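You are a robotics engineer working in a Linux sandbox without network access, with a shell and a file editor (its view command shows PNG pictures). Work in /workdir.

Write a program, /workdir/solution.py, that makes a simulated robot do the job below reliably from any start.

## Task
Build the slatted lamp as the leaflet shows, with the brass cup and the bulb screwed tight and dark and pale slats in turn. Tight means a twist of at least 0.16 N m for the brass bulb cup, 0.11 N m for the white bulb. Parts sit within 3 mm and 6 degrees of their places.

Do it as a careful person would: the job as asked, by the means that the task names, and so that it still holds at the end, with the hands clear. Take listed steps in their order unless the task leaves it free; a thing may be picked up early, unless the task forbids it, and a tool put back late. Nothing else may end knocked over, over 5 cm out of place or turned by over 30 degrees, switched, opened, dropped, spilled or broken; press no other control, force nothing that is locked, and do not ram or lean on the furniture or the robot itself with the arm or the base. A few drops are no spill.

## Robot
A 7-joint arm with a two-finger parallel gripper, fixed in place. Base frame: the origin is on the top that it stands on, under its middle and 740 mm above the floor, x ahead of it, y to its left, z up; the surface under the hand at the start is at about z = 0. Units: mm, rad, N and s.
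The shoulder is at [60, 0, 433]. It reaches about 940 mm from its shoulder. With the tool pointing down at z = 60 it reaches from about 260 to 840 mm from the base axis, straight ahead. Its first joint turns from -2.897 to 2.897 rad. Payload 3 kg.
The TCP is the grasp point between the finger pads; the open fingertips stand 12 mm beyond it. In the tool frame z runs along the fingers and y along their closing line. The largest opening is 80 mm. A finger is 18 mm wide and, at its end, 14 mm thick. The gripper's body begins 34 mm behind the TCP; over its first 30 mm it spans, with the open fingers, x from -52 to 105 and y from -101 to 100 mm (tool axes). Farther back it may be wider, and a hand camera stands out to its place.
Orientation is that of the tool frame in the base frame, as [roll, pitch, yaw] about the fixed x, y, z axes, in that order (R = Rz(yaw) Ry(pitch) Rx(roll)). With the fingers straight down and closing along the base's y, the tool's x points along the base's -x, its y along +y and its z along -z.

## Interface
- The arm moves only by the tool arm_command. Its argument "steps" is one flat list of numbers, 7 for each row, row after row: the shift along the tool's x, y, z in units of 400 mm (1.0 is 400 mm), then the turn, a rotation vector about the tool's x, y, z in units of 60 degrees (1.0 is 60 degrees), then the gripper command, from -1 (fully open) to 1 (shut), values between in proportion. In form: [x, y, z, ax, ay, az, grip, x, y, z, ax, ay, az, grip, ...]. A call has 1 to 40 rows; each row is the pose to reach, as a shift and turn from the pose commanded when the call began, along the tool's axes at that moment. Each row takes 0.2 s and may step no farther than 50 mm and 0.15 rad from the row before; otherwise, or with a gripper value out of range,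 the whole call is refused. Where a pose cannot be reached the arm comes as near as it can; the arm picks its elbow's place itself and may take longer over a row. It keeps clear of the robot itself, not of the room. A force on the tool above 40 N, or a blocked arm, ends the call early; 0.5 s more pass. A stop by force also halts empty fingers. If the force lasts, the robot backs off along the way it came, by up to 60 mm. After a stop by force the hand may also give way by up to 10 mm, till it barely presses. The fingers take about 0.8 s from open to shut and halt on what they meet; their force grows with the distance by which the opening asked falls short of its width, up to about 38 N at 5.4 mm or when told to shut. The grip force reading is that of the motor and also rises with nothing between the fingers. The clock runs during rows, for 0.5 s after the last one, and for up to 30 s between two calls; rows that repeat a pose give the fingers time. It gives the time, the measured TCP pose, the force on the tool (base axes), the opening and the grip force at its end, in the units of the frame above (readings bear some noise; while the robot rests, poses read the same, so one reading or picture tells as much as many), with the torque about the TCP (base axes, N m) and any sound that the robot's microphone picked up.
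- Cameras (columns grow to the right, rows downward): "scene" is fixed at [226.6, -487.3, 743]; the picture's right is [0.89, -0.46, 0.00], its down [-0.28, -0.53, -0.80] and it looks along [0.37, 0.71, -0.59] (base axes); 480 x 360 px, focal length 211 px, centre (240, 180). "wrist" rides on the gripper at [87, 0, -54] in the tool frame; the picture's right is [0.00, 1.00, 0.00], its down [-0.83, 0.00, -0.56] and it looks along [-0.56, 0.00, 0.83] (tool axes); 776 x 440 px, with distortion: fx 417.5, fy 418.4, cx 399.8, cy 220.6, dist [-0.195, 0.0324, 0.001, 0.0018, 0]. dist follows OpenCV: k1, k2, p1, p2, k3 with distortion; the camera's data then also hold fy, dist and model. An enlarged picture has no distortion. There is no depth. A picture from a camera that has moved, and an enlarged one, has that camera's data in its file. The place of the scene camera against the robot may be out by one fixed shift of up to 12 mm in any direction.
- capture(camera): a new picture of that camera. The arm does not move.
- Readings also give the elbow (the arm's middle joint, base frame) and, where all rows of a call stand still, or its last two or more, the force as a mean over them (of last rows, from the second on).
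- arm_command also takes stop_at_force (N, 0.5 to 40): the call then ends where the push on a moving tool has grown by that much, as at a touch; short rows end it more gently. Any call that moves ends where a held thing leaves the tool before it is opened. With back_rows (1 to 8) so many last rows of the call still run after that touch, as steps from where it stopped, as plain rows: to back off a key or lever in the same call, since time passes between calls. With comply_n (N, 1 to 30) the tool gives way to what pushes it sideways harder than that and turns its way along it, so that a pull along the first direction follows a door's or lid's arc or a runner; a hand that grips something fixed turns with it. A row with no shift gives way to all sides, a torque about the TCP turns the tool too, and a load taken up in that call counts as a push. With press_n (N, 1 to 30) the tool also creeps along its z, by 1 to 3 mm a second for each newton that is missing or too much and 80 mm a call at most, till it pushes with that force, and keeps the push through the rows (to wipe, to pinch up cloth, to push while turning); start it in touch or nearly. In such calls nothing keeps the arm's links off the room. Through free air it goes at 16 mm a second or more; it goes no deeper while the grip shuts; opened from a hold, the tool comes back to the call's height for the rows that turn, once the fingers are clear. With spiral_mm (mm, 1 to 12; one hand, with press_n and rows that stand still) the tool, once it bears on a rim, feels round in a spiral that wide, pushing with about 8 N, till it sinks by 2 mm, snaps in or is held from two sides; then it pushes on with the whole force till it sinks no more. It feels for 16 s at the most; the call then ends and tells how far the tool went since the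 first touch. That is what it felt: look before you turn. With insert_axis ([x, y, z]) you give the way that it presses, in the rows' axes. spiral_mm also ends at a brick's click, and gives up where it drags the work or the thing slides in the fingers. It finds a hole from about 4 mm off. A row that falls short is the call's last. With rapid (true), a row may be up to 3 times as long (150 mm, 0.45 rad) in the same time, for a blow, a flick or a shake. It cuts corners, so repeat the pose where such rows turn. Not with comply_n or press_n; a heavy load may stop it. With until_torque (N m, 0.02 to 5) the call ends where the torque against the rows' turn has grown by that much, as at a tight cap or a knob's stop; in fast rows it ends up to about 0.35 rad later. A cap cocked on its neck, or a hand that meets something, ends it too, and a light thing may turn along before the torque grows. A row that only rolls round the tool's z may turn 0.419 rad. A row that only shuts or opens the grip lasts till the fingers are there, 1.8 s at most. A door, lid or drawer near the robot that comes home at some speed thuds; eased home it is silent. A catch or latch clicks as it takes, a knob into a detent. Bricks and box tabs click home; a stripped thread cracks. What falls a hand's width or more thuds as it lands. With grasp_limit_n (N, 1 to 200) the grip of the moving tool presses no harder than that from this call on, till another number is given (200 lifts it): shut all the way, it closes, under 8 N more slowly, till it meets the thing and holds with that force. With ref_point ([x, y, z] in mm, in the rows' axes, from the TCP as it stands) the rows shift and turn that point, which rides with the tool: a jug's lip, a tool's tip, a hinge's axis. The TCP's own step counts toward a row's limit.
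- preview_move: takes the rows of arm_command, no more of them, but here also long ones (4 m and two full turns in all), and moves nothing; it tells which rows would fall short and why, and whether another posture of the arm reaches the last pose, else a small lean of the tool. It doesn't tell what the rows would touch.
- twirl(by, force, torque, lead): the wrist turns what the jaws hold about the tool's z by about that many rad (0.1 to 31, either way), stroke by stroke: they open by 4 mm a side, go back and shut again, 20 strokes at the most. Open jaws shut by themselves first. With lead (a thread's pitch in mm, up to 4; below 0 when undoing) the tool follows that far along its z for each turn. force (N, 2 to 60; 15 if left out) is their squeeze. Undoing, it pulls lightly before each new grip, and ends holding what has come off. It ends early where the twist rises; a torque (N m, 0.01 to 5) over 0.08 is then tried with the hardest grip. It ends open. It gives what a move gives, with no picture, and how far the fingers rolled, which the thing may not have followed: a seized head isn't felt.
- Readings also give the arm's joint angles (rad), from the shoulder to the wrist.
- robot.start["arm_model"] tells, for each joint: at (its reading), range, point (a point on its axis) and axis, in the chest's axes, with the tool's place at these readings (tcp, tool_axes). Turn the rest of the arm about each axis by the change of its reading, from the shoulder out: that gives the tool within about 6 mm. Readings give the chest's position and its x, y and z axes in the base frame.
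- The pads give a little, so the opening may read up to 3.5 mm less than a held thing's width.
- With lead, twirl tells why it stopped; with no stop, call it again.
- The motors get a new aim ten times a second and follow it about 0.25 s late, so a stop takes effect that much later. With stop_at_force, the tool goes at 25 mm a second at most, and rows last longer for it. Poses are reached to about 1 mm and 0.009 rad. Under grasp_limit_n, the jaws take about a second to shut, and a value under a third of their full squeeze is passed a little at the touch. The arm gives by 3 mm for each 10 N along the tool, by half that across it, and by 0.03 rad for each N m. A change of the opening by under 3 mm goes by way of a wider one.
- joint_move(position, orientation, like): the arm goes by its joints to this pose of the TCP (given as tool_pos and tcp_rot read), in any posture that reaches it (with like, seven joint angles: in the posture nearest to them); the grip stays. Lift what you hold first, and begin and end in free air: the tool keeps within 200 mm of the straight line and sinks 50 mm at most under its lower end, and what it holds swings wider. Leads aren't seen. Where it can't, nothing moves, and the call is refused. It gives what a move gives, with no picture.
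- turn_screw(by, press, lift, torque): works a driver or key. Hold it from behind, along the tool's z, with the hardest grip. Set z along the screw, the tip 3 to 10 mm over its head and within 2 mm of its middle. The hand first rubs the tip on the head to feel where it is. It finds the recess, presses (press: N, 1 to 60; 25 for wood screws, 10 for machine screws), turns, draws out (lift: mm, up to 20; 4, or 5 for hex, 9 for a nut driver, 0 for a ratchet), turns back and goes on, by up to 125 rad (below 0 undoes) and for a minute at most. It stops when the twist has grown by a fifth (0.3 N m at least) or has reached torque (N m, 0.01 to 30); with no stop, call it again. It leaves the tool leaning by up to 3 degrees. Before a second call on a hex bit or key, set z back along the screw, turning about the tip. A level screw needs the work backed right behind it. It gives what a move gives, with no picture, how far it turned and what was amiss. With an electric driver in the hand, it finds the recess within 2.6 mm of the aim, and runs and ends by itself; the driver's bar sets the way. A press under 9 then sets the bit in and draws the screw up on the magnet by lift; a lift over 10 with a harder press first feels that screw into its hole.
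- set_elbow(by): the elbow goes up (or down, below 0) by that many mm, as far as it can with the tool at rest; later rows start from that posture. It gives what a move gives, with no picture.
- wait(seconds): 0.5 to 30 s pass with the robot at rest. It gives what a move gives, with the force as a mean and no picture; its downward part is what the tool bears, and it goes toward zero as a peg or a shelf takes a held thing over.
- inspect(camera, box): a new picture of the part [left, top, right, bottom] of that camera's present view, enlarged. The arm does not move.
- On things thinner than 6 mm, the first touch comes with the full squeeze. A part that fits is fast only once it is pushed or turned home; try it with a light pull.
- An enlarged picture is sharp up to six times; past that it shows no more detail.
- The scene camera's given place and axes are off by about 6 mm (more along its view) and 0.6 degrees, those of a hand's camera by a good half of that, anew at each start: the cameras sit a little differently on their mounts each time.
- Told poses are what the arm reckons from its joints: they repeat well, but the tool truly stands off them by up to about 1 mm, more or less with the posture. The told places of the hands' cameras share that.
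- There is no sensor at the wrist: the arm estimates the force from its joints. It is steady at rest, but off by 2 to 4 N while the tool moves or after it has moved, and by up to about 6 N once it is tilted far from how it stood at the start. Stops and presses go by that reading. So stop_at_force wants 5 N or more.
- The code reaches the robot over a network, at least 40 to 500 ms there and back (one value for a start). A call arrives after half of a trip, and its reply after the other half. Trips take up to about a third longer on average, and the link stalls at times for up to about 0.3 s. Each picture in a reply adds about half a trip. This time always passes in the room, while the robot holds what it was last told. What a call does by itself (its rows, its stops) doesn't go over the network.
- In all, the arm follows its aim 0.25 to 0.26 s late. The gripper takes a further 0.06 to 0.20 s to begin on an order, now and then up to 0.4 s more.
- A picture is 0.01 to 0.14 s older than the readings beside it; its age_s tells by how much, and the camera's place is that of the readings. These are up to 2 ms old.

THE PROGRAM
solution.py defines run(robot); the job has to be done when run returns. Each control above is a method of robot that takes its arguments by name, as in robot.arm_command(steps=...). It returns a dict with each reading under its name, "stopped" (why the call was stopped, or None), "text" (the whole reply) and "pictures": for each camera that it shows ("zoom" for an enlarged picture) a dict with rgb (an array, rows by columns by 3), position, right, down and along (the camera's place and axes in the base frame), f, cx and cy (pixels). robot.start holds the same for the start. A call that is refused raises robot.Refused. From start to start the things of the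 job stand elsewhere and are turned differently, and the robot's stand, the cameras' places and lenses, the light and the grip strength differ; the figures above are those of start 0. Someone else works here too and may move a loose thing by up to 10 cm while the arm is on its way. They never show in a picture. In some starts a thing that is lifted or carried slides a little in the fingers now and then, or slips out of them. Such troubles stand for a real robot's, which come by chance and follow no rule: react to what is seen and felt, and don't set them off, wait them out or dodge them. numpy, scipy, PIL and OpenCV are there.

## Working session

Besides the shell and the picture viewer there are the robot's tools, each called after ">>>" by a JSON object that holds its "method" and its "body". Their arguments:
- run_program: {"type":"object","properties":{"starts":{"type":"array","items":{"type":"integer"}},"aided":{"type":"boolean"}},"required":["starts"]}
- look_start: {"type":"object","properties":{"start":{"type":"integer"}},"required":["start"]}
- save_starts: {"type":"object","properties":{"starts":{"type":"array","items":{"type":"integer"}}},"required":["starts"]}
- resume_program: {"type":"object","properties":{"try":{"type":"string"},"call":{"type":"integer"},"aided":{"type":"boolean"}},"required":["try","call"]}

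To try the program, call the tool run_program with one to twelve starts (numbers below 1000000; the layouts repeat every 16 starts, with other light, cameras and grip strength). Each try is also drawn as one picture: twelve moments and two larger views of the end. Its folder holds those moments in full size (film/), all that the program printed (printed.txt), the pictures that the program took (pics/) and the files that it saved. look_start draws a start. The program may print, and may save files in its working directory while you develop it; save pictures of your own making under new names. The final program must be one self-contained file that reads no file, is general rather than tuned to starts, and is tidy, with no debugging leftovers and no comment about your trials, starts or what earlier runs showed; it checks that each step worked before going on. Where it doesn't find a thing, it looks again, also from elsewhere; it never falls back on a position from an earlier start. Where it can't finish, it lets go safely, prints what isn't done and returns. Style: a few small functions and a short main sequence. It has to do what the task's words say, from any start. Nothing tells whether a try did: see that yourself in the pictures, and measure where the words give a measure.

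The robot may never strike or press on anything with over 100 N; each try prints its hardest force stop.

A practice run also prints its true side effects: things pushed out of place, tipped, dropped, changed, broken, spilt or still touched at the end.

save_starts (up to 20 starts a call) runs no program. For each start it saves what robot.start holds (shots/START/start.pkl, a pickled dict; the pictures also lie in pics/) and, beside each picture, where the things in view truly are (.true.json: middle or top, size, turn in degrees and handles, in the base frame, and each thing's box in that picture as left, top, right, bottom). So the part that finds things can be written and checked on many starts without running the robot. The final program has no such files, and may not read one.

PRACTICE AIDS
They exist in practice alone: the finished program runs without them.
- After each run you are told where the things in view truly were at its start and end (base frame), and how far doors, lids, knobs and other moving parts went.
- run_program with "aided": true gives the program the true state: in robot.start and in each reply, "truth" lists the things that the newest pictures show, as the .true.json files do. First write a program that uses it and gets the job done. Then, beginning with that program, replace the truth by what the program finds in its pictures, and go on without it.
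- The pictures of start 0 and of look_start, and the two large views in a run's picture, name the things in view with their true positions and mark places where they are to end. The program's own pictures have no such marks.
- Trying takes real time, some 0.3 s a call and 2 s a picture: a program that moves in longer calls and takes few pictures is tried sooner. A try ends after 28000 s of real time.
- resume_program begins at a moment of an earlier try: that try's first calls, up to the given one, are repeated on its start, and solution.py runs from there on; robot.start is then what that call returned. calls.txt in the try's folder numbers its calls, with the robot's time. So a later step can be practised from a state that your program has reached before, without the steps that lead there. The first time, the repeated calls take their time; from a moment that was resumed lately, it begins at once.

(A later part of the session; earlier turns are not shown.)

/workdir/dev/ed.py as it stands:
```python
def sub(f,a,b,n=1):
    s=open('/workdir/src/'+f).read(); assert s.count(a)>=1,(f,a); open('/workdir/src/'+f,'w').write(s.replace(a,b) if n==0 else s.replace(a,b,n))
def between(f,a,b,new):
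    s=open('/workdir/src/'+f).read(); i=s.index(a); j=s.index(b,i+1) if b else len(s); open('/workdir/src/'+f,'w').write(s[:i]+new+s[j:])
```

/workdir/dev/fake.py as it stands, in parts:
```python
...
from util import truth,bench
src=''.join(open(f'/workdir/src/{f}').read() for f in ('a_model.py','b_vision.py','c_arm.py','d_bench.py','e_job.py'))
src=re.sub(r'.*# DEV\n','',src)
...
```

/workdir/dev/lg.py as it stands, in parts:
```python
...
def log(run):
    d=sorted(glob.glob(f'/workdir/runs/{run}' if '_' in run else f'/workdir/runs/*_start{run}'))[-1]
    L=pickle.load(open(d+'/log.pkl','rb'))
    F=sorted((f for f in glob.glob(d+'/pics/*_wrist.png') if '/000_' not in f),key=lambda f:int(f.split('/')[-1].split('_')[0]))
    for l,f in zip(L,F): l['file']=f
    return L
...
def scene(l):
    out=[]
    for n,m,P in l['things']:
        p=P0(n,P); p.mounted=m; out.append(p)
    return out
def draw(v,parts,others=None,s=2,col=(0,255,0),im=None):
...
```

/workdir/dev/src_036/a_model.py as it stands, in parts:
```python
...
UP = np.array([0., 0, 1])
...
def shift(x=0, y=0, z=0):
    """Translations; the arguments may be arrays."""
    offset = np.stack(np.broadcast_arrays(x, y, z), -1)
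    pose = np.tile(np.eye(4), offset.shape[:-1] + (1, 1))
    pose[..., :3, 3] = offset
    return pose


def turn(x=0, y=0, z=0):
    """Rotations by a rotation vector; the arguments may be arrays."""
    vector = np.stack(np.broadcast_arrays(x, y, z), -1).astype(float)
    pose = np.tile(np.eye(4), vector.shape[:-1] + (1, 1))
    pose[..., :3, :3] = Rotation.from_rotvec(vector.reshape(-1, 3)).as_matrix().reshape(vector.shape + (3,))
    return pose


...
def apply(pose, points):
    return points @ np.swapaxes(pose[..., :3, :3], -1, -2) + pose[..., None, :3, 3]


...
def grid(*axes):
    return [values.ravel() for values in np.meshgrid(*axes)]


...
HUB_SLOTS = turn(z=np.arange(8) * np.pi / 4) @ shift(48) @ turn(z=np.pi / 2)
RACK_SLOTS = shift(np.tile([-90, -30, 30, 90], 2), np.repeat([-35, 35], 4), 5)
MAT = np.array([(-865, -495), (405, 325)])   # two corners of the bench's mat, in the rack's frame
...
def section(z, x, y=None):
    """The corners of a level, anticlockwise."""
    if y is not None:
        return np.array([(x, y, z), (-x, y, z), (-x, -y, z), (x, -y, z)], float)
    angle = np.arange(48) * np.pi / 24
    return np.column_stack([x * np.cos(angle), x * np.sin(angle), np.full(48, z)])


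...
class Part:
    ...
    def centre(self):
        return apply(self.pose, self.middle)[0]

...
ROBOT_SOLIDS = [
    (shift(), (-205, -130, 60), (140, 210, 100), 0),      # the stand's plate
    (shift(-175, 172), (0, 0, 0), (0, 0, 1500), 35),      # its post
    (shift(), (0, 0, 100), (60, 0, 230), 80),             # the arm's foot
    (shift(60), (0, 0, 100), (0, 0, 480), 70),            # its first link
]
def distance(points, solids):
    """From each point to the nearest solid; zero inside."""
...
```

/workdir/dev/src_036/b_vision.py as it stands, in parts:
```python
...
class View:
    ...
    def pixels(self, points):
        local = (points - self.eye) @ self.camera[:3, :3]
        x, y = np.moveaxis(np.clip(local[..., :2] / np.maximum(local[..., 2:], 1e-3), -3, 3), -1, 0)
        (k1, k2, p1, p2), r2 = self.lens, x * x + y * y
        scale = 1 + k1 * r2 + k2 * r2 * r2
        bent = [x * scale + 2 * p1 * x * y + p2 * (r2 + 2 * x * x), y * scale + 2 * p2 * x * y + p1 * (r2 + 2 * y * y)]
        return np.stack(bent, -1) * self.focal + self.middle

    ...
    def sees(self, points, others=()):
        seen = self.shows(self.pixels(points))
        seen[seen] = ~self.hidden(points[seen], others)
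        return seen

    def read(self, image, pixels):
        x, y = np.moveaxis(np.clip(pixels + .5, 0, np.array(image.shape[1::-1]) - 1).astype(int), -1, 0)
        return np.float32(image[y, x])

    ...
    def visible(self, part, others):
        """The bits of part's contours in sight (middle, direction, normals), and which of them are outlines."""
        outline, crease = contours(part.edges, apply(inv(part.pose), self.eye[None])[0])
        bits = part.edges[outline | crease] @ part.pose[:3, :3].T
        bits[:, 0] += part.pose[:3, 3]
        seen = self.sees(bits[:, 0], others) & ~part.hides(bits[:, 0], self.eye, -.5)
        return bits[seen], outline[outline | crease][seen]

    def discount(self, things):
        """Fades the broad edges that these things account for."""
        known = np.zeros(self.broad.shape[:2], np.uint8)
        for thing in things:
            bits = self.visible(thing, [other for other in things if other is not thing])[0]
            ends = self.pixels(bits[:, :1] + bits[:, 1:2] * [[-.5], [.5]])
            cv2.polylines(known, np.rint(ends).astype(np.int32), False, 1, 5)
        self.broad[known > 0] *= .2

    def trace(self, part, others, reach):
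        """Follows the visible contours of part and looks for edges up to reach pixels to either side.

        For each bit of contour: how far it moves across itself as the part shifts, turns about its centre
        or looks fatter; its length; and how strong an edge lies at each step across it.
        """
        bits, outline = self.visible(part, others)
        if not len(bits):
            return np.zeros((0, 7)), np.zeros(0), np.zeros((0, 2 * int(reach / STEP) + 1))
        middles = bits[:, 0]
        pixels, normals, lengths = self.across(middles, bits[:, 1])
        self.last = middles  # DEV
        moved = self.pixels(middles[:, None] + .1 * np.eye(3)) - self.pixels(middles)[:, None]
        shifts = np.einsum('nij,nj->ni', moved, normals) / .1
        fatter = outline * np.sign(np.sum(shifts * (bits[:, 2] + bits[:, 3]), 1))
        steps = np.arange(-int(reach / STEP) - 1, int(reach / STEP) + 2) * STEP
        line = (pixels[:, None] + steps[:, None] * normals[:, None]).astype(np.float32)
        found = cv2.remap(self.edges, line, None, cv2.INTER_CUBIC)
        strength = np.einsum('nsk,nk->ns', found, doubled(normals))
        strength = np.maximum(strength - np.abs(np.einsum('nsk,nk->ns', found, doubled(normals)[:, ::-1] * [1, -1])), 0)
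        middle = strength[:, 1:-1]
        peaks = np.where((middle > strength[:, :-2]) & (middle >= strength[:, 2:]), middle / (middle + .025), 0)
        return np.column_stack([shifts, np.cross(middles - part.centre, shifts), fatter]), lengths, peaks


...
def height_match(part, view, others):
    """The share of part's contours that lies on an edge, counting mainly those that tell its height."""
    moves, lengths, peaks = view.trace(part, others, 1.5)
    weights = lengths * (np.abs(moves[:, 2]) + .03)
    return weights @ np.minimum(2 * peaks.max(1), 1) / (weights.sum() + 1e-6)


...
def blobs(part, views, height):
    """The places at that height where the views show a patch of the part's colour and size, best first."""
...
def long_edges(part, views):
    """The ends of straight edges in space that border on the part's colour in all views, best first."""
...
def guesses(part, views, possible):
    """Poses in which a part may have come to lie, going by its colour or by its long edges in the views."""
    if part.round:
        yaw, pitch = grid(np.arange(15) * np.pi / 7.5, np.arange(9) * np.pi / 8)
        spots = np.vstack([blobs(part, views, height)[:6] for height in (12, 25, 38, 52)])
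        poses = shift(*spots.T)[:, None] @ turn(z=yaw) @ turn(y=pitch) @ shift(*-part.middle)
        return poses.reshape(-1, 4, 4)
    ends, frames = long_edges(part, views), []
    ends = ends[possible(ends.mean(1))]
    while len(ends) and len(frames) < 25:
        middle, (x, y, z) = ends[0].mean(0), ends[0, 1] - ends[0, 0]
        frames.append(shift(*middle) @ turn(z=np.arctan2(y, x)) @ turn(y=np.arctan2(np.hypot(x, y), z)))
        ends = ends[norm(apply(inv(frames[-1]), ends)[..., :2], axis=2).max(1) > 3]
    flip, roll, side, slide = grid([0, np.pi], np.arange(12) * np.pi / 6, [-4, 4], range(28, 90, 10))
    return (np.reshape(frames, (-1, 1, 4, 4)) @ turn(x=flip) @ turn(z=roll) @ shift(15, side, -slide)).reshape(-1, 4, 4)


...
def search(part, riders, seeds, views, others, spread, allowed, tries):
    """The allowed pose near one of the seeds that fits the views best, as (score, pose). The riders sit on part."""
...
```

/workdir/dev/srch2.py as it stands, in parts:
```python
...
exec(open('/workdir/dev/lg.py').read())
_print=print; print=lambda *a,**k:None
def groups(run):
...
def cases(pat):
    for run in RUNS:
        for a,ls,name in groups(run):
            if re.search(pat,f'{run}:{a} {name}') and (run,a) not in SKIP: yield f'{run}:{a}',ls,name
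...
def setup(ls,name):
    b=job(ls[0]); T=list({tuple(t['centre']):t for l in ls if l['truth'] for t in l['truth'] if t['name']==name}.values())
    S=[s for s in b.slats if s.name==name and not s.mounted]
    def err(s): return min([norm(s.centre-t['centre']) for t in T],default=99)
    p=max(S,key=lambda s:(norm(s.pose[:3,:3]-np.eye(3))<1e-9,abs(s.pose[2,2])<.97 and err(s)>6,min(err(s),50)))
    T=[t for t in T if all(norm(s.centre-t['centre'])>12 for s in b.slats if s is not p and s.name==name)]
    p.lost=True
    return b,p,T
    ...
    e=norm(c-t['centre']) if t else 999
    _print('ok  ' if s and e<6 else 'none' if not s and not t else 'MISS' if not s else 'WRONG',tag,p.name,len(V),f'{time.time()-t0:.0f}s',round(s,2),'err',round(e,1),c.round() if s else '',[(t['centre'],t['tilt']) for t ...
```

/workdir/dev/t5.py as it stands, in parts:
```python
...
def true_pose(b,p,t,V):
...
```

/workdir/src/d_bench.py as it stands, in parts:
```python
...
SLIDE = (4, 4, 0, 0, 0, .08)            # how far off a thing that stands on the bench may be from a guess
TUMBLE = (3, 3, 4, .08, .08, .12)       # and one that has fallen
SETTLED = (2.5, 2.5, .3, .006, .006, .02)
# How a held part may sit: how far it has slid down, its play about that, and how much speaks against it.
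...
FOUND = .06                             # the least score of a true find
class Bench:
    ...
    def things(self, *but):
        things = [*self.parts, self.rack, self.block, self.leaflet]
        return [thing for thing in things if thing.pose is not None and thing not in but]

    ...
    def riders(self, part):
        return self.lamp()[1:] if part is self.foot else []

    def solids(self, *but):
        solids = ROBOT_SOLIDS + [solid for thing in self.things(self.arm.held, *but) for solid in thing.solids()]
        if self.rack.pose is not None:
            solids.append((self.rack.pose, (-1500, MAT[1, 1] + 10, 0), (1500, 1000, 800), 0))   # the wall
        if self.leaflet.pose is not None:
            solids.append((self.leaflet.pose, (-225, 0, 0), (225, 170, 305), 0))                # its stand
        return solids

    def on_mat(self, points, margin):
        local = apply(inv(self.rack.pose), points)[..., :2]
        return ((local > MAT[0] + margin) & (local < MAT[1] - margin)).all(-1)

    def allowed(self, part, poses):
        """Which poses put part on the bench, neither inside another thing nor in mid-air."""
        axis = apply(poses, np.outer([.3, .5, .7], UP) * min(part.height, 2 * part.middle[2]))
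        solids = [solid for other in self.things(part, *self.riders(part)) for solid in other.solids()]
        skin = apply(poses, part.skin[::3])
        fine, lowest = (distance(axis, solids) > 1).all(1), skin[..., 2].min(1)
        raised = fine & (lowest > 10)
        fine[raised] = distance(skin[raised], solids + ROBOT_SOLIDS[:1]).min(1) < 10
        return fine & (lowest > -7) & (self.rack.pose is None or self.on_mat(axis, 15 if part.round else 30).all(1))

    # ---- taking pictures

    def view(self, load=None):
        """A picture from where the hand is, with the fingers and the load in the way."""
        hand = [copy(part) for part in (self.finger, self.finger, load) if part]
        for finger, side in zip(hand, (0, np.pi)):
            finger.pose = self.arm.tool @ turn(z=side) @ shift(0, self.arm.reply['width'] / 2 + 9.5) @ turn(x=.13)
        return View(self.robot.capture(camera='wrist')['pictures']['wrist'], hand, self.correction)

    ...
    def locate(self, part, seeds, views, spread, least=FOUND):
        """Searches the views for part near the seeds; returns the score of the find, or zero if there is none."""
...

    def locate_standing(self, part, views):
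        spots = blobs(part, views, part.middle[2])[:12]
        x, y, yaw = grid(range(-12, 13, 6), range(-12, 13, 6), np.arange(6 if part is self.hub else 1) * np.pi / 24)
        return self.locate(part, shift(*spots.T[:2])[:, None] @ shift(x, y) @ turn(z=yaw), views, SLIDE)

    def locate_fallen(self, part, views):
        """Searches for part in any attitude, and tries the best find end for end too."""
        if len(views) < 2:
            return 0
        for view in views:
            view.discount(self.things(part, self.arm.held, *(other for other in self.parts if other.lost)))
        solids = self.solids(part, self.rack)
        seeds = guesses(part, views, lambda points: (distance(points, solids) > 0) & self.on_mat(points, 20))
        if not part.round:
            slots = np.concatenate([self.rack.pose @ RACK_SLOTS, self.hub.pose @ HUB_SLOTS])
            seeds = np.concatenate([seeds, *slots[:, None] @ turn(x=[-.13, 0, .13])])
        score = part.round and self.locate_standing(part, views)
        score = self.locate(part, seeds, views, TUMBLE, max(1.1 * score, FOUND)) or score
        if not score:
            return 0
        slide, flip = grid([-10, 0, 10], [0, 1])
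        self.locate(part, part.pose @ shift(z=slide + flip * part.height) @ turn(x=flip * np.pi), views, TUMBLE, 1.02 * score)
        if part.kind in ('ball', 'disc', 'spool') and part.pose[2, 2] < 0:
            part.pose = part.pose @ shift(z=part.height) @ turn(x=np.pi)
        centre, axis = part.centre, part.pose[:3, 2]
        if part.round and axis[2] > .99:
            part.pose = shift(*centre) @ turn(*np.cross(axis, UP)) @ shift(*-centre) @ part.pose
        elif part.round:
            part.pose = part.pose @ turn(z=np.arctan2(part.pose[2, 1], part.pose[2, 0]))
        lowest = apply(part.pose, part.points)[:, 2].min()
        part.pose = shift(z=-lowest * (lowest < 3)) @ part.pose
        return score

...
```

View /workdir/dev/a.png

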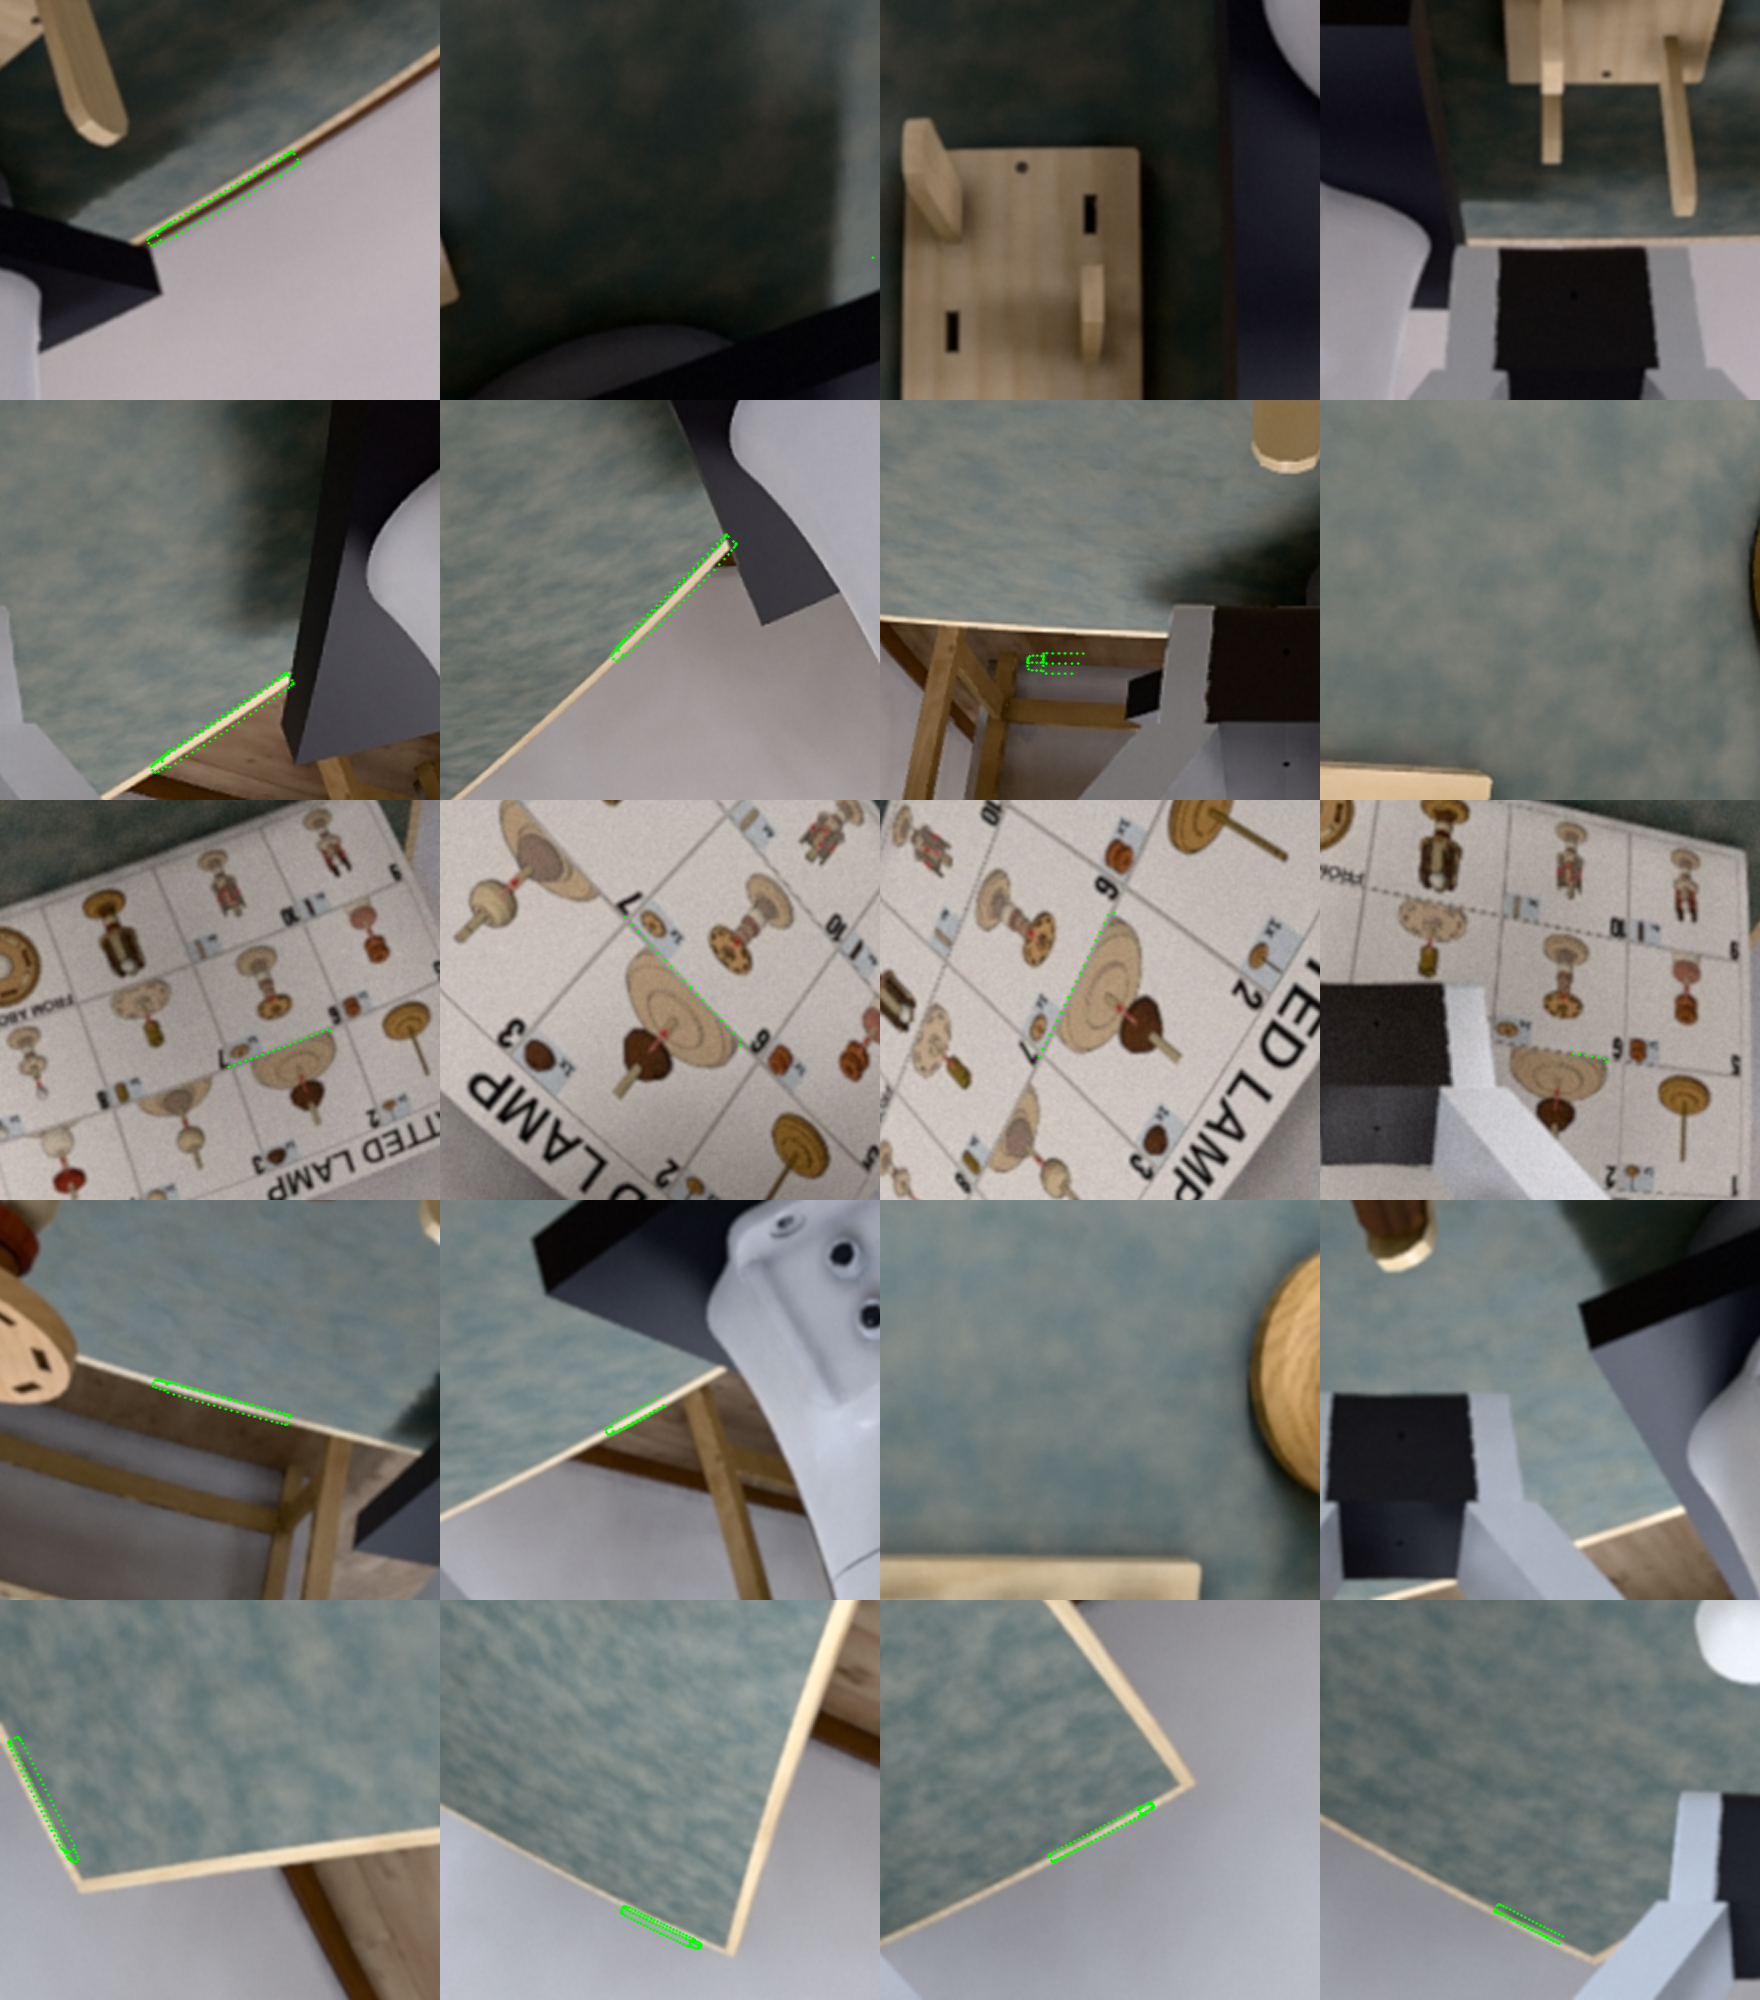

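```bash
cd /workdir && cp -r src dev/src_043 && cat dev/ed.py && python3 - <<'E'
exec(open('dev/ed.py').read())
between('b_vision.py','    def discount(self, things):','    def trace(self','''    def discount(self, things, rim):
        """Fades the broad edges that these things account for, and those along the rim (rows of points)."""
        known = np.zeros(self.broad.shape[:2], np.uint8)
        rim = np.stack([rim[:-1], rim[1:]], 2).reshape(-1, 2, 3)
        lines = [rim[self.sees(rim[:, 0], things) & self.sees(rim[:, 1])]]
        for thing in things:
            bits = self.visible(thing, [other for other in things if other is not thing])[0]
            lines.append(bits[:, :1] + bits[:, 1:2] * [[-.5], [.5]])
        cv2.polylines(known, np.rint(self.pixels(np.concatenate(lines))).astype(np.int32), False, 1, 5)
        self.broad[known > 0] *= .2

''')
sub('d_bench.py','''        for view in views:
            view.discount(self.things(part, self.arm.held, *(other for other in self.parts if other.lost)))
''','''        corners = np.array([section(0, *np.ptp(MAT, axis=0) / 2 + width) for width in range(-4, 26, 5)])
        rim = np.linspace(corners, np.roll(corners, 1, 1), 60).reshape(60, -1, 3)
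        for view in views:
            view.discount(self.things(part, self.arm.held, *(other for other in self.parts if other.lost)),
                          apply(self.rack.pose @ shift(*MAT.mean(0)), rim))
''')
between('d_bench.py','    def allowed(self','    # ---- taking pictures','''    def allowed(self, part, poses):
        """Which poses put part on the bench, neither inside another thing nor in mid-air."""
        axis = apply(poses, np.outer([.3, .5, .7], UP) * min(part.height, 2 * part.middle[2]))
        lowest = apply(poses, part.skin[::3])[..., 2].min(1)
        props = [solid for other in self.things(part, self.leaflet, *self.riders(part)) for solid in other.solids()]
        borne = (lowest < 10) | (distance(np.column_stack([axis[:, 1, :2], lowest]), props + ROBOT_SOLIDS[:1]) < 12)
        free = (distance(axis, self.solids(part, *self.riders(part))) > 1).all(1) & (lowest > -7)
        return borne & free & (self.rack.pose is None or self.on_mat(axis, 15 if part.round else 30).all(1))

''')
between('d_bench.py','    def locate_standing(self','    def locate_fallen','''    def locate_standing(self, part, views):
        """Searches for part upright: on the mat or, if it is a slat, in a slot, where its edges may be faint."""
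        if not part.round:
            slots = np.concatenate([self.rack.pose @ RACK_SLOTS, self.hub.pose @ HUB_SLOTS])
            return self.locate(part, slots[:, None] @ turn(x=[-.13, 0, .13]), views, IN_SLOT, FOUND / 2)
        spots = blobs(part, views, part.middle[2])[:12]
        x, y, yaw = grid(range(-12, 13, 6), range(-12, 13, 6), np.arange(6 if part is self.hub else 1) * np.pi / 24)
        return self.locate(part, shift(*spots.T[:2])[:, None] @ shift(x, y) @ turn(z=yaw), views, SLIDE)

''')
sub('d_bench.py','''        if not part.round:
            slots = np.concatenate([self.rack.pose @ RACK_SLOTS, self.hub.pose @ HUB_SLOTS])
            seeds = np.concatenate([seeds, *slots[:, None] @ turn(x=[-.13, 0, .13])])
        score = part.round and self.locate_standing(part, views)
''','''        score = self.locate_standing(part, views)
''')
sub('d_bench.py','''SETTLED =''','''IN_SLOT = (.7, 1.5, .3, .025, .01, .01)
SETTLED =''')
E
grep -n "def between" -A8 dev/ed.py; sed -n '/def locate_fallen/,/def locate_rack/p' src/d_bench.py; time bash dev/par.sh dev/srch2.py | sort -k2,2V | grep -v "^ok"; grep -c ^ok /tmp/a.txt /tmp/b.txt
```

```text
def sub(f,a,b,n=1):
    s=open('/workdir/src/'+f).read(); assert s.count(a)>=1,(f,a); open('/workdir/src/'+f,'w').write(s.replace(a,b) if n==0 else s.replace(a,b,n))
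def between(f,a,b,new):
    s=open('/workdir/src/'+f).read(); i=s.index(a); j=s.index(b,i+1) if b else len(s); open('/workdir/src/'+f,'w').write(s[:i]+new+s[j:])
3:def between(f,a,b,new):
4-    s=open('/workdir/src/'+f).read(); i=s.index(a); j=s.index(b,i+1) if b else len(s); open('/workdir/src/'+f,'w').write(s[:i]+new+s[j:])
    def locate_fallen(self, part, views):
        """Searches for part in any attitude, and tries the best find end for end too."""
        if len(views) < 2:
            return 0
        corners = np.array([section(0, *np.ptp(MAT, axis=0) / 2 + width) for width in range(-4, 26, 5)])
        rim = np.linspace(corners, np.roll(corners, 1, 1), 60).reshape(60, -1, 3)
        for view in views:
            view.discount(self.things(part, self.arm.held, *(other for other in self.parts if other.lost)),
                          apply(self.rack.pose @ shift(*MAT.mean(0)), rim))
        solids = self.solids(part, self.rack)
        seeds = guesses(part, views, lambda points: (distance(points, solids) > 0) & self.on_mat(points, 20))
        score = self.locate_standing(part, views)
        score = self.locate(part, seeds, views, TUMBLE, max(1.1 * score, FOUND)) or score
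        if not score:
            return 0
        slide, flip = grid([-10, 0, 10], [0, 1])
        self.locate(part, part.pose @ shift(z=slide + flip * part.height) @ turn(x=flip * np.pi), views, TUMBLE, 1.02 * score)
        if part.kind in ('ball', 'disc', 'spool') and part.pose[2, 2] < 0:
            part.pose = part.pose @ shift(z=part.height) @ turn(x=np.pi)
        centre, axis = part.centre, part.pose[:3, 2]
        if part.round and axis[2] > .99:
            part.pose = shift(*centre) @ turn(*np.cross(axis, UP)) @ shift(*-centre) @ part.pose
        elif part.round:
            part.pose = part.pose @ turn(z=np.arctan2(part.pose[2, 1], part.pose[2, 0]))
        lowest = apply(part.pose, part.points)[:, 2].min()
        part.pose = shift(z=-lowest * (lowest < 3)) @ part.pose
        return score

    def locate_rack(self, views):
MISS 042_start246:71 walnut slat 4 5s 0 err 57.0  [([402.0, 38.0, 20.0], 90)]
MISS 042_start246:75 walnut slat 9 14s 0 err 57.0  [([402.0, 38.0, 20.0], 90)]
MISS 042_start246:84 walnut slat 4 7s 0 err 57.0  [([402.0, 38.0, 20.0], 90)]
MISS 042_start246:88 walnut slat 8 10s 0 err 57.0  [([402.0, 38.0, 20.0], 90)]
MISS 042_start246:96 walnut slat 4 5s 0 err 57.0  [([402.0, 38.0, 20.0], 90)]
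MISS 042_start246:100 walnut slat 7 7s 0 err 57.0  [([402.0, 38.0, 20.0], 90)]
MISS 042_start249:91 walnut slat 4 3s 0 err 37.5  [([593.0, 327.0, 20.0], 90)]
WRONG 042_start251:114 maple slat 4 4s 0.1 err 10.8 [ 349. -162.   58.] [([350.0, -152.0, 62.0], 0)]
WRONG 042_start252:122 maple slat 4 3s 0.04 err 9.3 [746. 254.  70.] [([750.0, 255.0, 62.0], 0)]
WRONG 042_start252:139 maple slat 4 5s 0.03 err 7.2 [745. 252.  57.] [([750.0, 255.0, 62.0], 0)]
MISS 042_start253:66 walnut slat 4 6s 0 err 131.7  [([371.0, -347.0, 176.0], 90)]
MISS 042_start253:70 walnut slat 9 15s 0 err 131.7  [([371.0, -347.0, 176.0], 90)]
MISS 042_start253:79 walnut slat 4 6s 0 err 131.7  [([371.0, -347.0, 176.0], 90)]
MISS 042_start253:83 walnut slat 9 13s 0 err 131.7  [([371.0, -347.0, 176.0], 90)]
MISS 042_start253:92 walnut slat 4 6s 0 err 131.7  [([371.0, -347.0, 176.0], 90)]
MISS 042_start253:96 walnut slat 9 13s 0 err 131.7  [([371.0, -347.0, 176.0], 90)]
WRONG 042_start254:66 maple slat 4 11s 0.04 err 352.9 [466. -82. 206.] [([190.0, -248.0, 62.0], 8)]
MISS 042_start254:70 maple slat 4 3s 0 err 432.4  [([190.0, -248.0, 62.0], 8)]
MISS 042_start254:87 maple slat 4 8s 0 err 6.7  [([190.0, -248.0, 62.0], 8)]
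MISS 042_start254:100 maple slat 2 1s 0 err 930.5  [([190.0, -248.0, 62.0], 8)]
/tmp/a.txt:30
/tmp/b.txt:31
real	6m46.668s
user	12m20.176s
sys	0m13.599s
```

```bash
cd /workdir && cat > dev/t9.py <<'E'
import sys; A=sys.argv[1:]; __name__='x'
exec(open('/workdir/dev/t5.py').read().split('rows=[]')[0])
for tag,ls,name in cases('|'.join(a+' ' for a in A)):
    b,p,T=setup(ls,name); V=[view(l) for l in ls]; m,TP=true_pose(b,p,T[0],V); _print(tag,name,round(m,2),b.allowed(p,TP[None]),[s.centre.round() for s in b.slats if s.name==name])
    G=guesses
    def guesses(part,views,possible):
        E=long_edges(part,views); L=apply(inv(TP),E)
        d=np.hypot(np.abs(L[...,0])-15,np.abs(L[...,1])-4).max(1)+np.abs(np.diff(L[...,:2],axis=1)).max((1,2))*.5+100*(np.abs(L[...,2]-57).max(1)>70)
        ok=possible(E.mean(1)); k=np.flatnonzero(d<4.5)
        _print('   ends',len(E),'possible',ok.sum(),'true ranks',k[:6],'among possible',np.cumsum(ok)[k[:6]],ok[k[:6]],L[k[:3],:,2].round().tolist())
        return G(part,views,possible)
    print=lambda *a:_print(*a); p.pose=shift(*p.centre[:2]); b.locate_fallen(p,V); guesses=G
E
python3 dev/t9.py 246:71 246:84 246:96 253:66 253:79 253:92 249:91
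```

```text
042_start246:71 walnut slat 0.75 [ True] [array([401.,  35.,  18.]), array([399.,  11.,  62.]), array([515., 415.,   5.]), array([308.,  18.,  62.])]
   ends 51112 possible 48226 true ranks [322 359 361 368 369 407] among possible [311 347 349 356 357 395] [ True  True  True  True  True  True] [[61.0, 11.0], [59.0, 9.0], [76.0, 40.0]]
   locate walnut slat 0.001 (array([410.27, 334.21, 148.75]), 4)
   locate walnut slat 0.05 (array([484.75,  58.66,   9.52]), 89)
042_start246:84 walnut slat 0.7 [False] [array([403.,  37.,  20.]), array([399.,  11.,  62.]), array([515., 415.,   5.]), array([308.,  18.,  62.])]
   ends 56112 possible 53087 true ranks [0 1 2 3 4 5] among possible [1 2 3 4 5 6] [ True  True  True  True  True  True] [[80.0, 49.0], [80.0, 50.0], [81.0, 50.0]]
   locate walnut slat 0.002 (array([377.38, 417.48, 147.9 ]), 5)
   locate walnut slat 0.048 (array([445.16,  77.61,  21.64]), 90)
042_start246:96 walnut slat 0.69 [False] [array([402.,  37.,  22.]), array([399.,  11.,  62.]), array([515., 415.,   5.]), array([308.,  18.,  62.])]
   ends 53150 possible 49977 true ranks [0 1 2 3 4 5] among possible [1 2 3 4 5 6] [ True  True  True  True  True  True] [[85.0, 54.0], [84.0, 53.0], [83.0, 53.0]]
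   locate walnut slat 0.002 (array([406.63, 332.31, 148.47]), 1)
   locate walnut slat 0 False
042_start249:91 walnut slat 0.77 [False] [array([798., 289.,  13.]), array([540., 297.,  62.]), array([594., 327.,  20.]), array([600., 374.,  62.])]
   ends 62111 possible 55614 true ranks [] among possible [] [] []
   locate walnut slat 0.001 (array([527.86, 434.2 , 149.37]), 7)
   locate walnut slat 0 False
042_start253:66 walnut slat 0.77 [ True] [array([ 370., -264.,  206.]), array([ 371., -345.,  177.]), array([ 366., -360.,  206.]), array([  80., -255.,   62.])]
   ends 38556 possible 34112 true ranks [239] among possible [180] [ True] [[83.0, 113.0]]
   locate walnut slat 0.003 (array([ 336.72, -344.76,  148.6 ]), 1)
   locate walnut slat 0.055 (array([ 353.9 , -275.88,  160.57]), 139)
042_start253:79 walnut slat 0.84 [ True] [array([ 370., -264.,  206.]), array([ 373., -344.,  176.]), array([ 366., -360.,  206.]), array([  80., -255.,   62.])]
   ends 81672 possible 75116 true ranks [] among possible [] [] []
   locate walnut slat 0.002 (array([ 332.97, -346.22,  149.12]), 9)
   locate walnut slat 0.007 (array([ 354.01, -374.63,    9.82]), 48)
042_start253:92 walnut slat 0.79 [ True] [array([ 370., -264.,  206.]), array([ 373., -346.,  177.]), array([ 366., -360.,  206.]), array([  80., -255.,   62.])]
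   ends 46196 possible 41572 true ranks [] among possible [] [] []
   locate walnut slat 0.003 (array([ 324.76, -350.86,  150.23]), 11)
   locate walnut slat 0.024 (array([ 318.97, -318.37,  185.03]), 91)
```

```bash
cd /workdir && python3 - <<'E'
exec(open('dev/ed.py').read())
sub('d_bench.py',"free = (distance(axis, self.solids(part, *self.riders(part))) > 1)","free = (distance(axis + 4 * UP, self.solids(part, *self.riders(part))) > 1)")
sub('d_bench.py',"""            return self.locate(part, slots[:, None] @ turn(x=[-.13, 0, .13]), views, IN_SLOT, FOUND / 2)
""","""            slots = slots[norm(slots[:, :2, 3] - part.centre[:2], axis=1) < 130]
            return self.locate(part, slots[:, None] @ turn(x=[-.13, 0, .13]), views, IN_SLOT, FOUND / 2)
""")
between('d_bench.py',"    def locate_fallen","        if part.kind in ('ball'",'''    def locate_fallen(self, part, views):
        """Searches for part in any attitude, and tries the best find end for end too."""
        if len(views) < 2:
            return 0
        corners = np.array([section(0, *np.ptp(MAT, axis=0) / 2 + width) for width in range(-4, 26, 5)])
        rim = np.linspace(corners, np.roll(corners, 1, 1), 60).reshape(60, -1, 3)
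        for view in views:
            view.discount(self.things(part, self.arm.held, *(other for other in self.parts if other.lost)),
                          apply(self.rack.pose @ shift(*MAT.mean(0)), rim))
        score, solids = self.locate_standing(part, views), self.solids(part, self.rack)
        if score > FOUND and not part.round:
            return score
        seeds = guesses(part, views, lambda points: (distance(points, solids) > 0) & self.on_mat(points, 20))
        score = self.locate(part, seeds, views, TUMBLE, max(1.1 * score, FOUND)) or score
        if score <= FOUND:
            return score
        slide, flip = grid([-10, 0, 10], [0, 1])
        self.locate(part, part.pose @ shift(z=slide + flip * part.height) @ turn(x=flip * np.pi), views, TUMBLE, 1.02 * score)
''')
sub('b_vision.py',"range(28, 90, 10)","range(18, 100, 10)")
sub('b_vision.py',"len(frames) < 25","len(frames) < 35")
E
sed -i 's/^_print=print; print=lambda \*a,\*\*k:None/_print=print; SC=[]; print=lambda *a,**k:SC.append(float(a[2])) if a[0].strip()=="locate" else None/; s/for t in T\],flush=True)/for t in T],SC,flush=True); SC.clear()/' dev/srch2.py
(bash dev/par.sh dev/srch2.py '24[69]|25[0-4]' | sort -k2,2V > /tmp/s2.txt) & 
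cd /workdir; grep -n "" runs/042_start246/all.txt | sed -n '/#5[6-9] /,/#63 /p' | cut -c1-200 | head -50
```

```text
118: 637.2 #56    lamp 0.85 [-0.2  0.2]
119: 637.2 #56    base 0.93 [-0.1  0.   0. ]
120: 637.2 #56    hand walnut slat [0.84, 0.62, 0.5, 0.26, 0.56, 0.6] [ 0.4  0.2 -0.2] [ 0.1 -0.1  0. ]
121: 640.8 #56    stop stopped in row 7: touch; the commanded pose now lies on the row's line None False [409.0, 333.0, 267.0] tilt 0 [-0.2, 0.5, 1.3] 
122: 640.8 #56    lower (0, 0) 11.7 [-0.2, 0.5, 1.3]
123: 641.5 #57 slid walnut slat [0.48, 0.6, 0.35, 0.15, 0.05, 0.29] [-0.7  0.5 -5.8] [-0.2  0.2  0. ]
124: 646.5 #57    stop stopped in row 8: touch; the commanded pose now lies on the row's line None False [409.7, 332.4, 266.6] tilt 1 [-0.5, 1.0, 0.3] 
125: 646.5 #57 nudge (0, 0) 5.7 [-0.5, 1.0, 0.3]
126: 647.5 #57    stop None thud False [409.7, 332.3, 266.6] tilt 1 [-0.5, 0.6, -0.1] [-0.044, 0.106, 0.792, 2.464, -0.141, 0.59, 0.08]
127: 648.5 #58    lamp 0.88 [ 0.3 -0.3]
128: 648.5 #58    seat walnut slat 0.28 [ 0.  -0.4  1.6]
129: 664.9 #62    seat walnut slat 0.21 [ 0.9  0.2 -2.2]
130: 664.9 #62 the walnut slat is not on the lamp
131: 682.7 #66    locate walnut slat 0.234 (array([546.3, 463.2,   3.4]), 90)
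132: 682.7 #66    locate walnut slat 0.231 (array([546.2, 463.4,   3.6]), 90)
133: 705.4 #70    locate walnut slat 0.245 (array([546.2, 463.2,   3.9]), 90)
134: 705.4 #70    locate walnut slat 0.25 (array([546.2, 463.2,   4. ]), 90)
135: 725.6 #71    look walnut slat 0.98 [-0.6 -1.1 -0.1]
136: 730.0 #71    pick walnut slat True reach 385 tilt 0 w 7.7 20.9 q [ 0.   0.4  0.   2.7 -0.3  0.1 -0.4]
137: 733.0 #71 DROP walnut slat 0 16 [440.6, 53.1, 155.7]
138: 735.8 #71 the walnut slat has left the fingers
139: 759.8 #75    locate walnut slat 0.05 (array([484.8,  58.7,   9.5]), 89)
140: 801.8 #84    locate walnut slat 0 False
141: 832.2 #88    locate walnut slat 0.048 (array([445.2,  77.6,  21.6]), 90)
142: 874.4 #96    locate walnut slat 0 False
143: 901.5 #100    locate walnut slat 0 False
144: 936.7 #107    locate walnut slat 0 False
145: 936.7 #107 the walnut slat is nowhere to be seen
146: 942.7 #107 Not in place: walnut slat, walnut slat, walnut slat, walnut slat, maple slat, maple slat, maple slat, maple slat
```

```bash
cd /workdir && python3 - <<'E'
import glob,re,numpy as np
D={}
for f in sorted(glob.glob('runs/036*/all.txt')+glob.glob('runs/042*/all.txt')):
    for l in open(f):
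        m=re.search(r'(hand|slid) (\w+ \w+) \[(.*?)\]',l)
        if m:
            v=eval('['+m[3]+']'); D.setdefault(m[2],[]).append((max(v),f[5:17],l.split()[1]))
            if m[1]=='slid': print(f[5:17],l.strip()[:170])
for k,v in D.items():
    v.sort(); print(k,len(v),np.percentile([a[0] for a in v],[5,25,50]).round(2),v[:5])
E
```

```text
036_start208 457.3 #50 slid birch hub [0.3, 0.09, 0.09, 0.08, -0.08, 0.38] [-1.2  0.6  1. ] [-2.7  4.7  0. ]
036_start208 853.9 #78 slid walnut slat [0.52, 0.67, 0.67, 0.19, 0.03, 0.19] [ 0.4  0.7 -4.7] [0.2 0.1 0. ]
036_start231 603.8 #62 slid maple slat [0.65, -0.01, 0.69, 0.69, 0.05, 0.61] [  0.6  -0.2 -12.6] [ 0.1 -0.2  0. ]
036_start231 658.5 #71 slid maple slat [0.52, 0.22, 0.27, 0.55, 0.55, 0.17] [  0.1   0.2 -13.4] [-0.2 -0.1  0. ]
036_start236 945.0 #102 slid maple slat [0.63, 0.69, 0.62, 0.59, 0.04, 0.28] [ 0.8  0.3 -6.3] [ 0.3 -0.3  0. ]
036_start238 320.6 #49 slid birch hub [0.38, 0.44, 0.07, 0.06, 0.01, 0.45] [-2.1 -0.3  0.7] [0.  4.6 0. ]
036_start241 836.2 #77 slid maple slat [0.62, 0.69, 0.56, 0.25, 0.54, 0.27] [ 2.2 -0.2 -5.3] [ 0.5 -0.4  0. ]
042_start246 641.5 #57 slid walnut slat [0.48, 0.6, 0.35, 0.15, 0.05, 0.29] [-0.7  0.5 -5.8] [-0.2  0.2  0. ]
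walnut cone 48 [0.88 0.93 0.96] [(0.84, '036_start208', '#21'), (0.87, '036_start208', '#22'), (0.88, '042_start244', '#25'), (0.89, '036_start238', '#16'), (0.89, '042_start244', '#26')]
maple ball 50 [0.9  0.93 0.95] [(0.86, '036_start238', '#26'), (0.9, '042_start246', '#24'), (0.9, '042_start247', '#30'), (0.9, '042_start252', '#25'), (0.91, '042_start251', '#19')]
red disc 56 [0.88 0.92 0.96] [(0.84, '036_start239', '#24'), (0.86, '036_start239', '#23'), (0.86, '036_start242', '#23'), (0.88, '036_start234', '#44'), (0.88, '036_start234', '#45')]
cherry spool 54 [0.94 0.97 0.98] [(0.9, '042_start253', '#37'), (0.92, '042_start253', '#36'), (0.93, '036_start243', '#37'), (0.94, '042_start249', '#58'), (0.95, '036_start240', '#27')]
birch hub 85 [0.74 0.8  0.9 ] [(0.38, '036_start208', '#50'), (0.45, '036_start238', '#49'), (0.67, '036_start241', '#39'), (0.74, '036_start208', '#46'), (0.74, '036_start208', '#48')]
brass cup 49 [0.71 0.82 0.89] [(0.68, '042_start248', '#77'), (0.7, '042_start252', '#54'), (0.7, '042_start254', '#53'), (0.72, '042_start254', '#52'), (0.74, '042_start252', '#53')]
white bulb 46 [0.8  0.85 0.88] [(0.74, '042_start248', '#93'), (0.78, '042_start248', '#94'), (0.8, '036_start230', '#41'), (0.81, '042_start248', '#95'), (0.82, '036_start239', '#41')]
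walnut slat 168 [0.76 0.98 0.99] [(0.6, '042_start246', '#57'), (0.64, '042_start250', '#67'), (0.67, '036_start208', '#78'), (0.68, '042_start247', '#79'), (0.7, '042_start250', '#68')]
maple slat 148 [0.7  0.96 0.99] [(0.55, '036_start231', '#71'), (0.63, '042_start247', '#128'), (0.66, '042_start247', '#101'), (0.68, '036_start240', '#74'), (0.69, '036_start231', '#62')]
```

```bash
cd /workdir && cat > dev/t10.py <<'E'
exec(open('/workdir/dev/lg.py').read())
rows=[]
for run,ns in (('042_start246',(55,56,57)),('036_start208',(76,77,78)),('036_start241',(75,76,77)),('036_start236',(100,101,102))):
    L=log(run); row=[]
    for n in ns:
        l=L[n-1]; v=view(l); S=scene(l); p=S[l['held']]; p.pose=l['tool']@l['hold']
        t=min((t for t in l['truth'] if t['name']==p.name),key=lambda t:norm(t['centre']-p.centre))
        print(run,n,l['by'][-2:],p.centre,t['centre'],t['tilt'],round(height_match(p,v,[q for q in S if q is not p and q.pose is not None]),2))
        im=draw(v,[p],S,s=3); x,y=(v.pixels(p.pose[:3,3])*3).astype(int); y=min(max(y,150),1320-300); row.append(im[y-150:y+300,x-290:x+290])
    rows.append(np.hstack(row))
cv2.imwrite('/workdir/dev/a.png',np.vstack(rows))
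E
python3 dev/t10.py
```

```text
042_start246 55 ['step', 'insert'] [408.21 333.19 363.2 ] [406.0, 332.0, 363.0] 0 0.41
042_start246 56 ['step', 'insert'] [409.64 332.25 231.48] [410.0, 332.0, 231.0] 1 1.0
042_start246 57 ['insert', 'lower'] [408.73 333.13 231.28] [407.0, 331.0, 232.0] 1 0.07Traceback (most recent call last):
  File "/workdir/dev/t10.py", line 6, in <module>
    l=L[n-1]; v=view(l); S=scene(l); p=S[l['held']]; p.pose=l['tool']@l['hold']
                                       ~^^^^^^^^^^^
TypeError: list indices must be integers or slices, not NoneType
```

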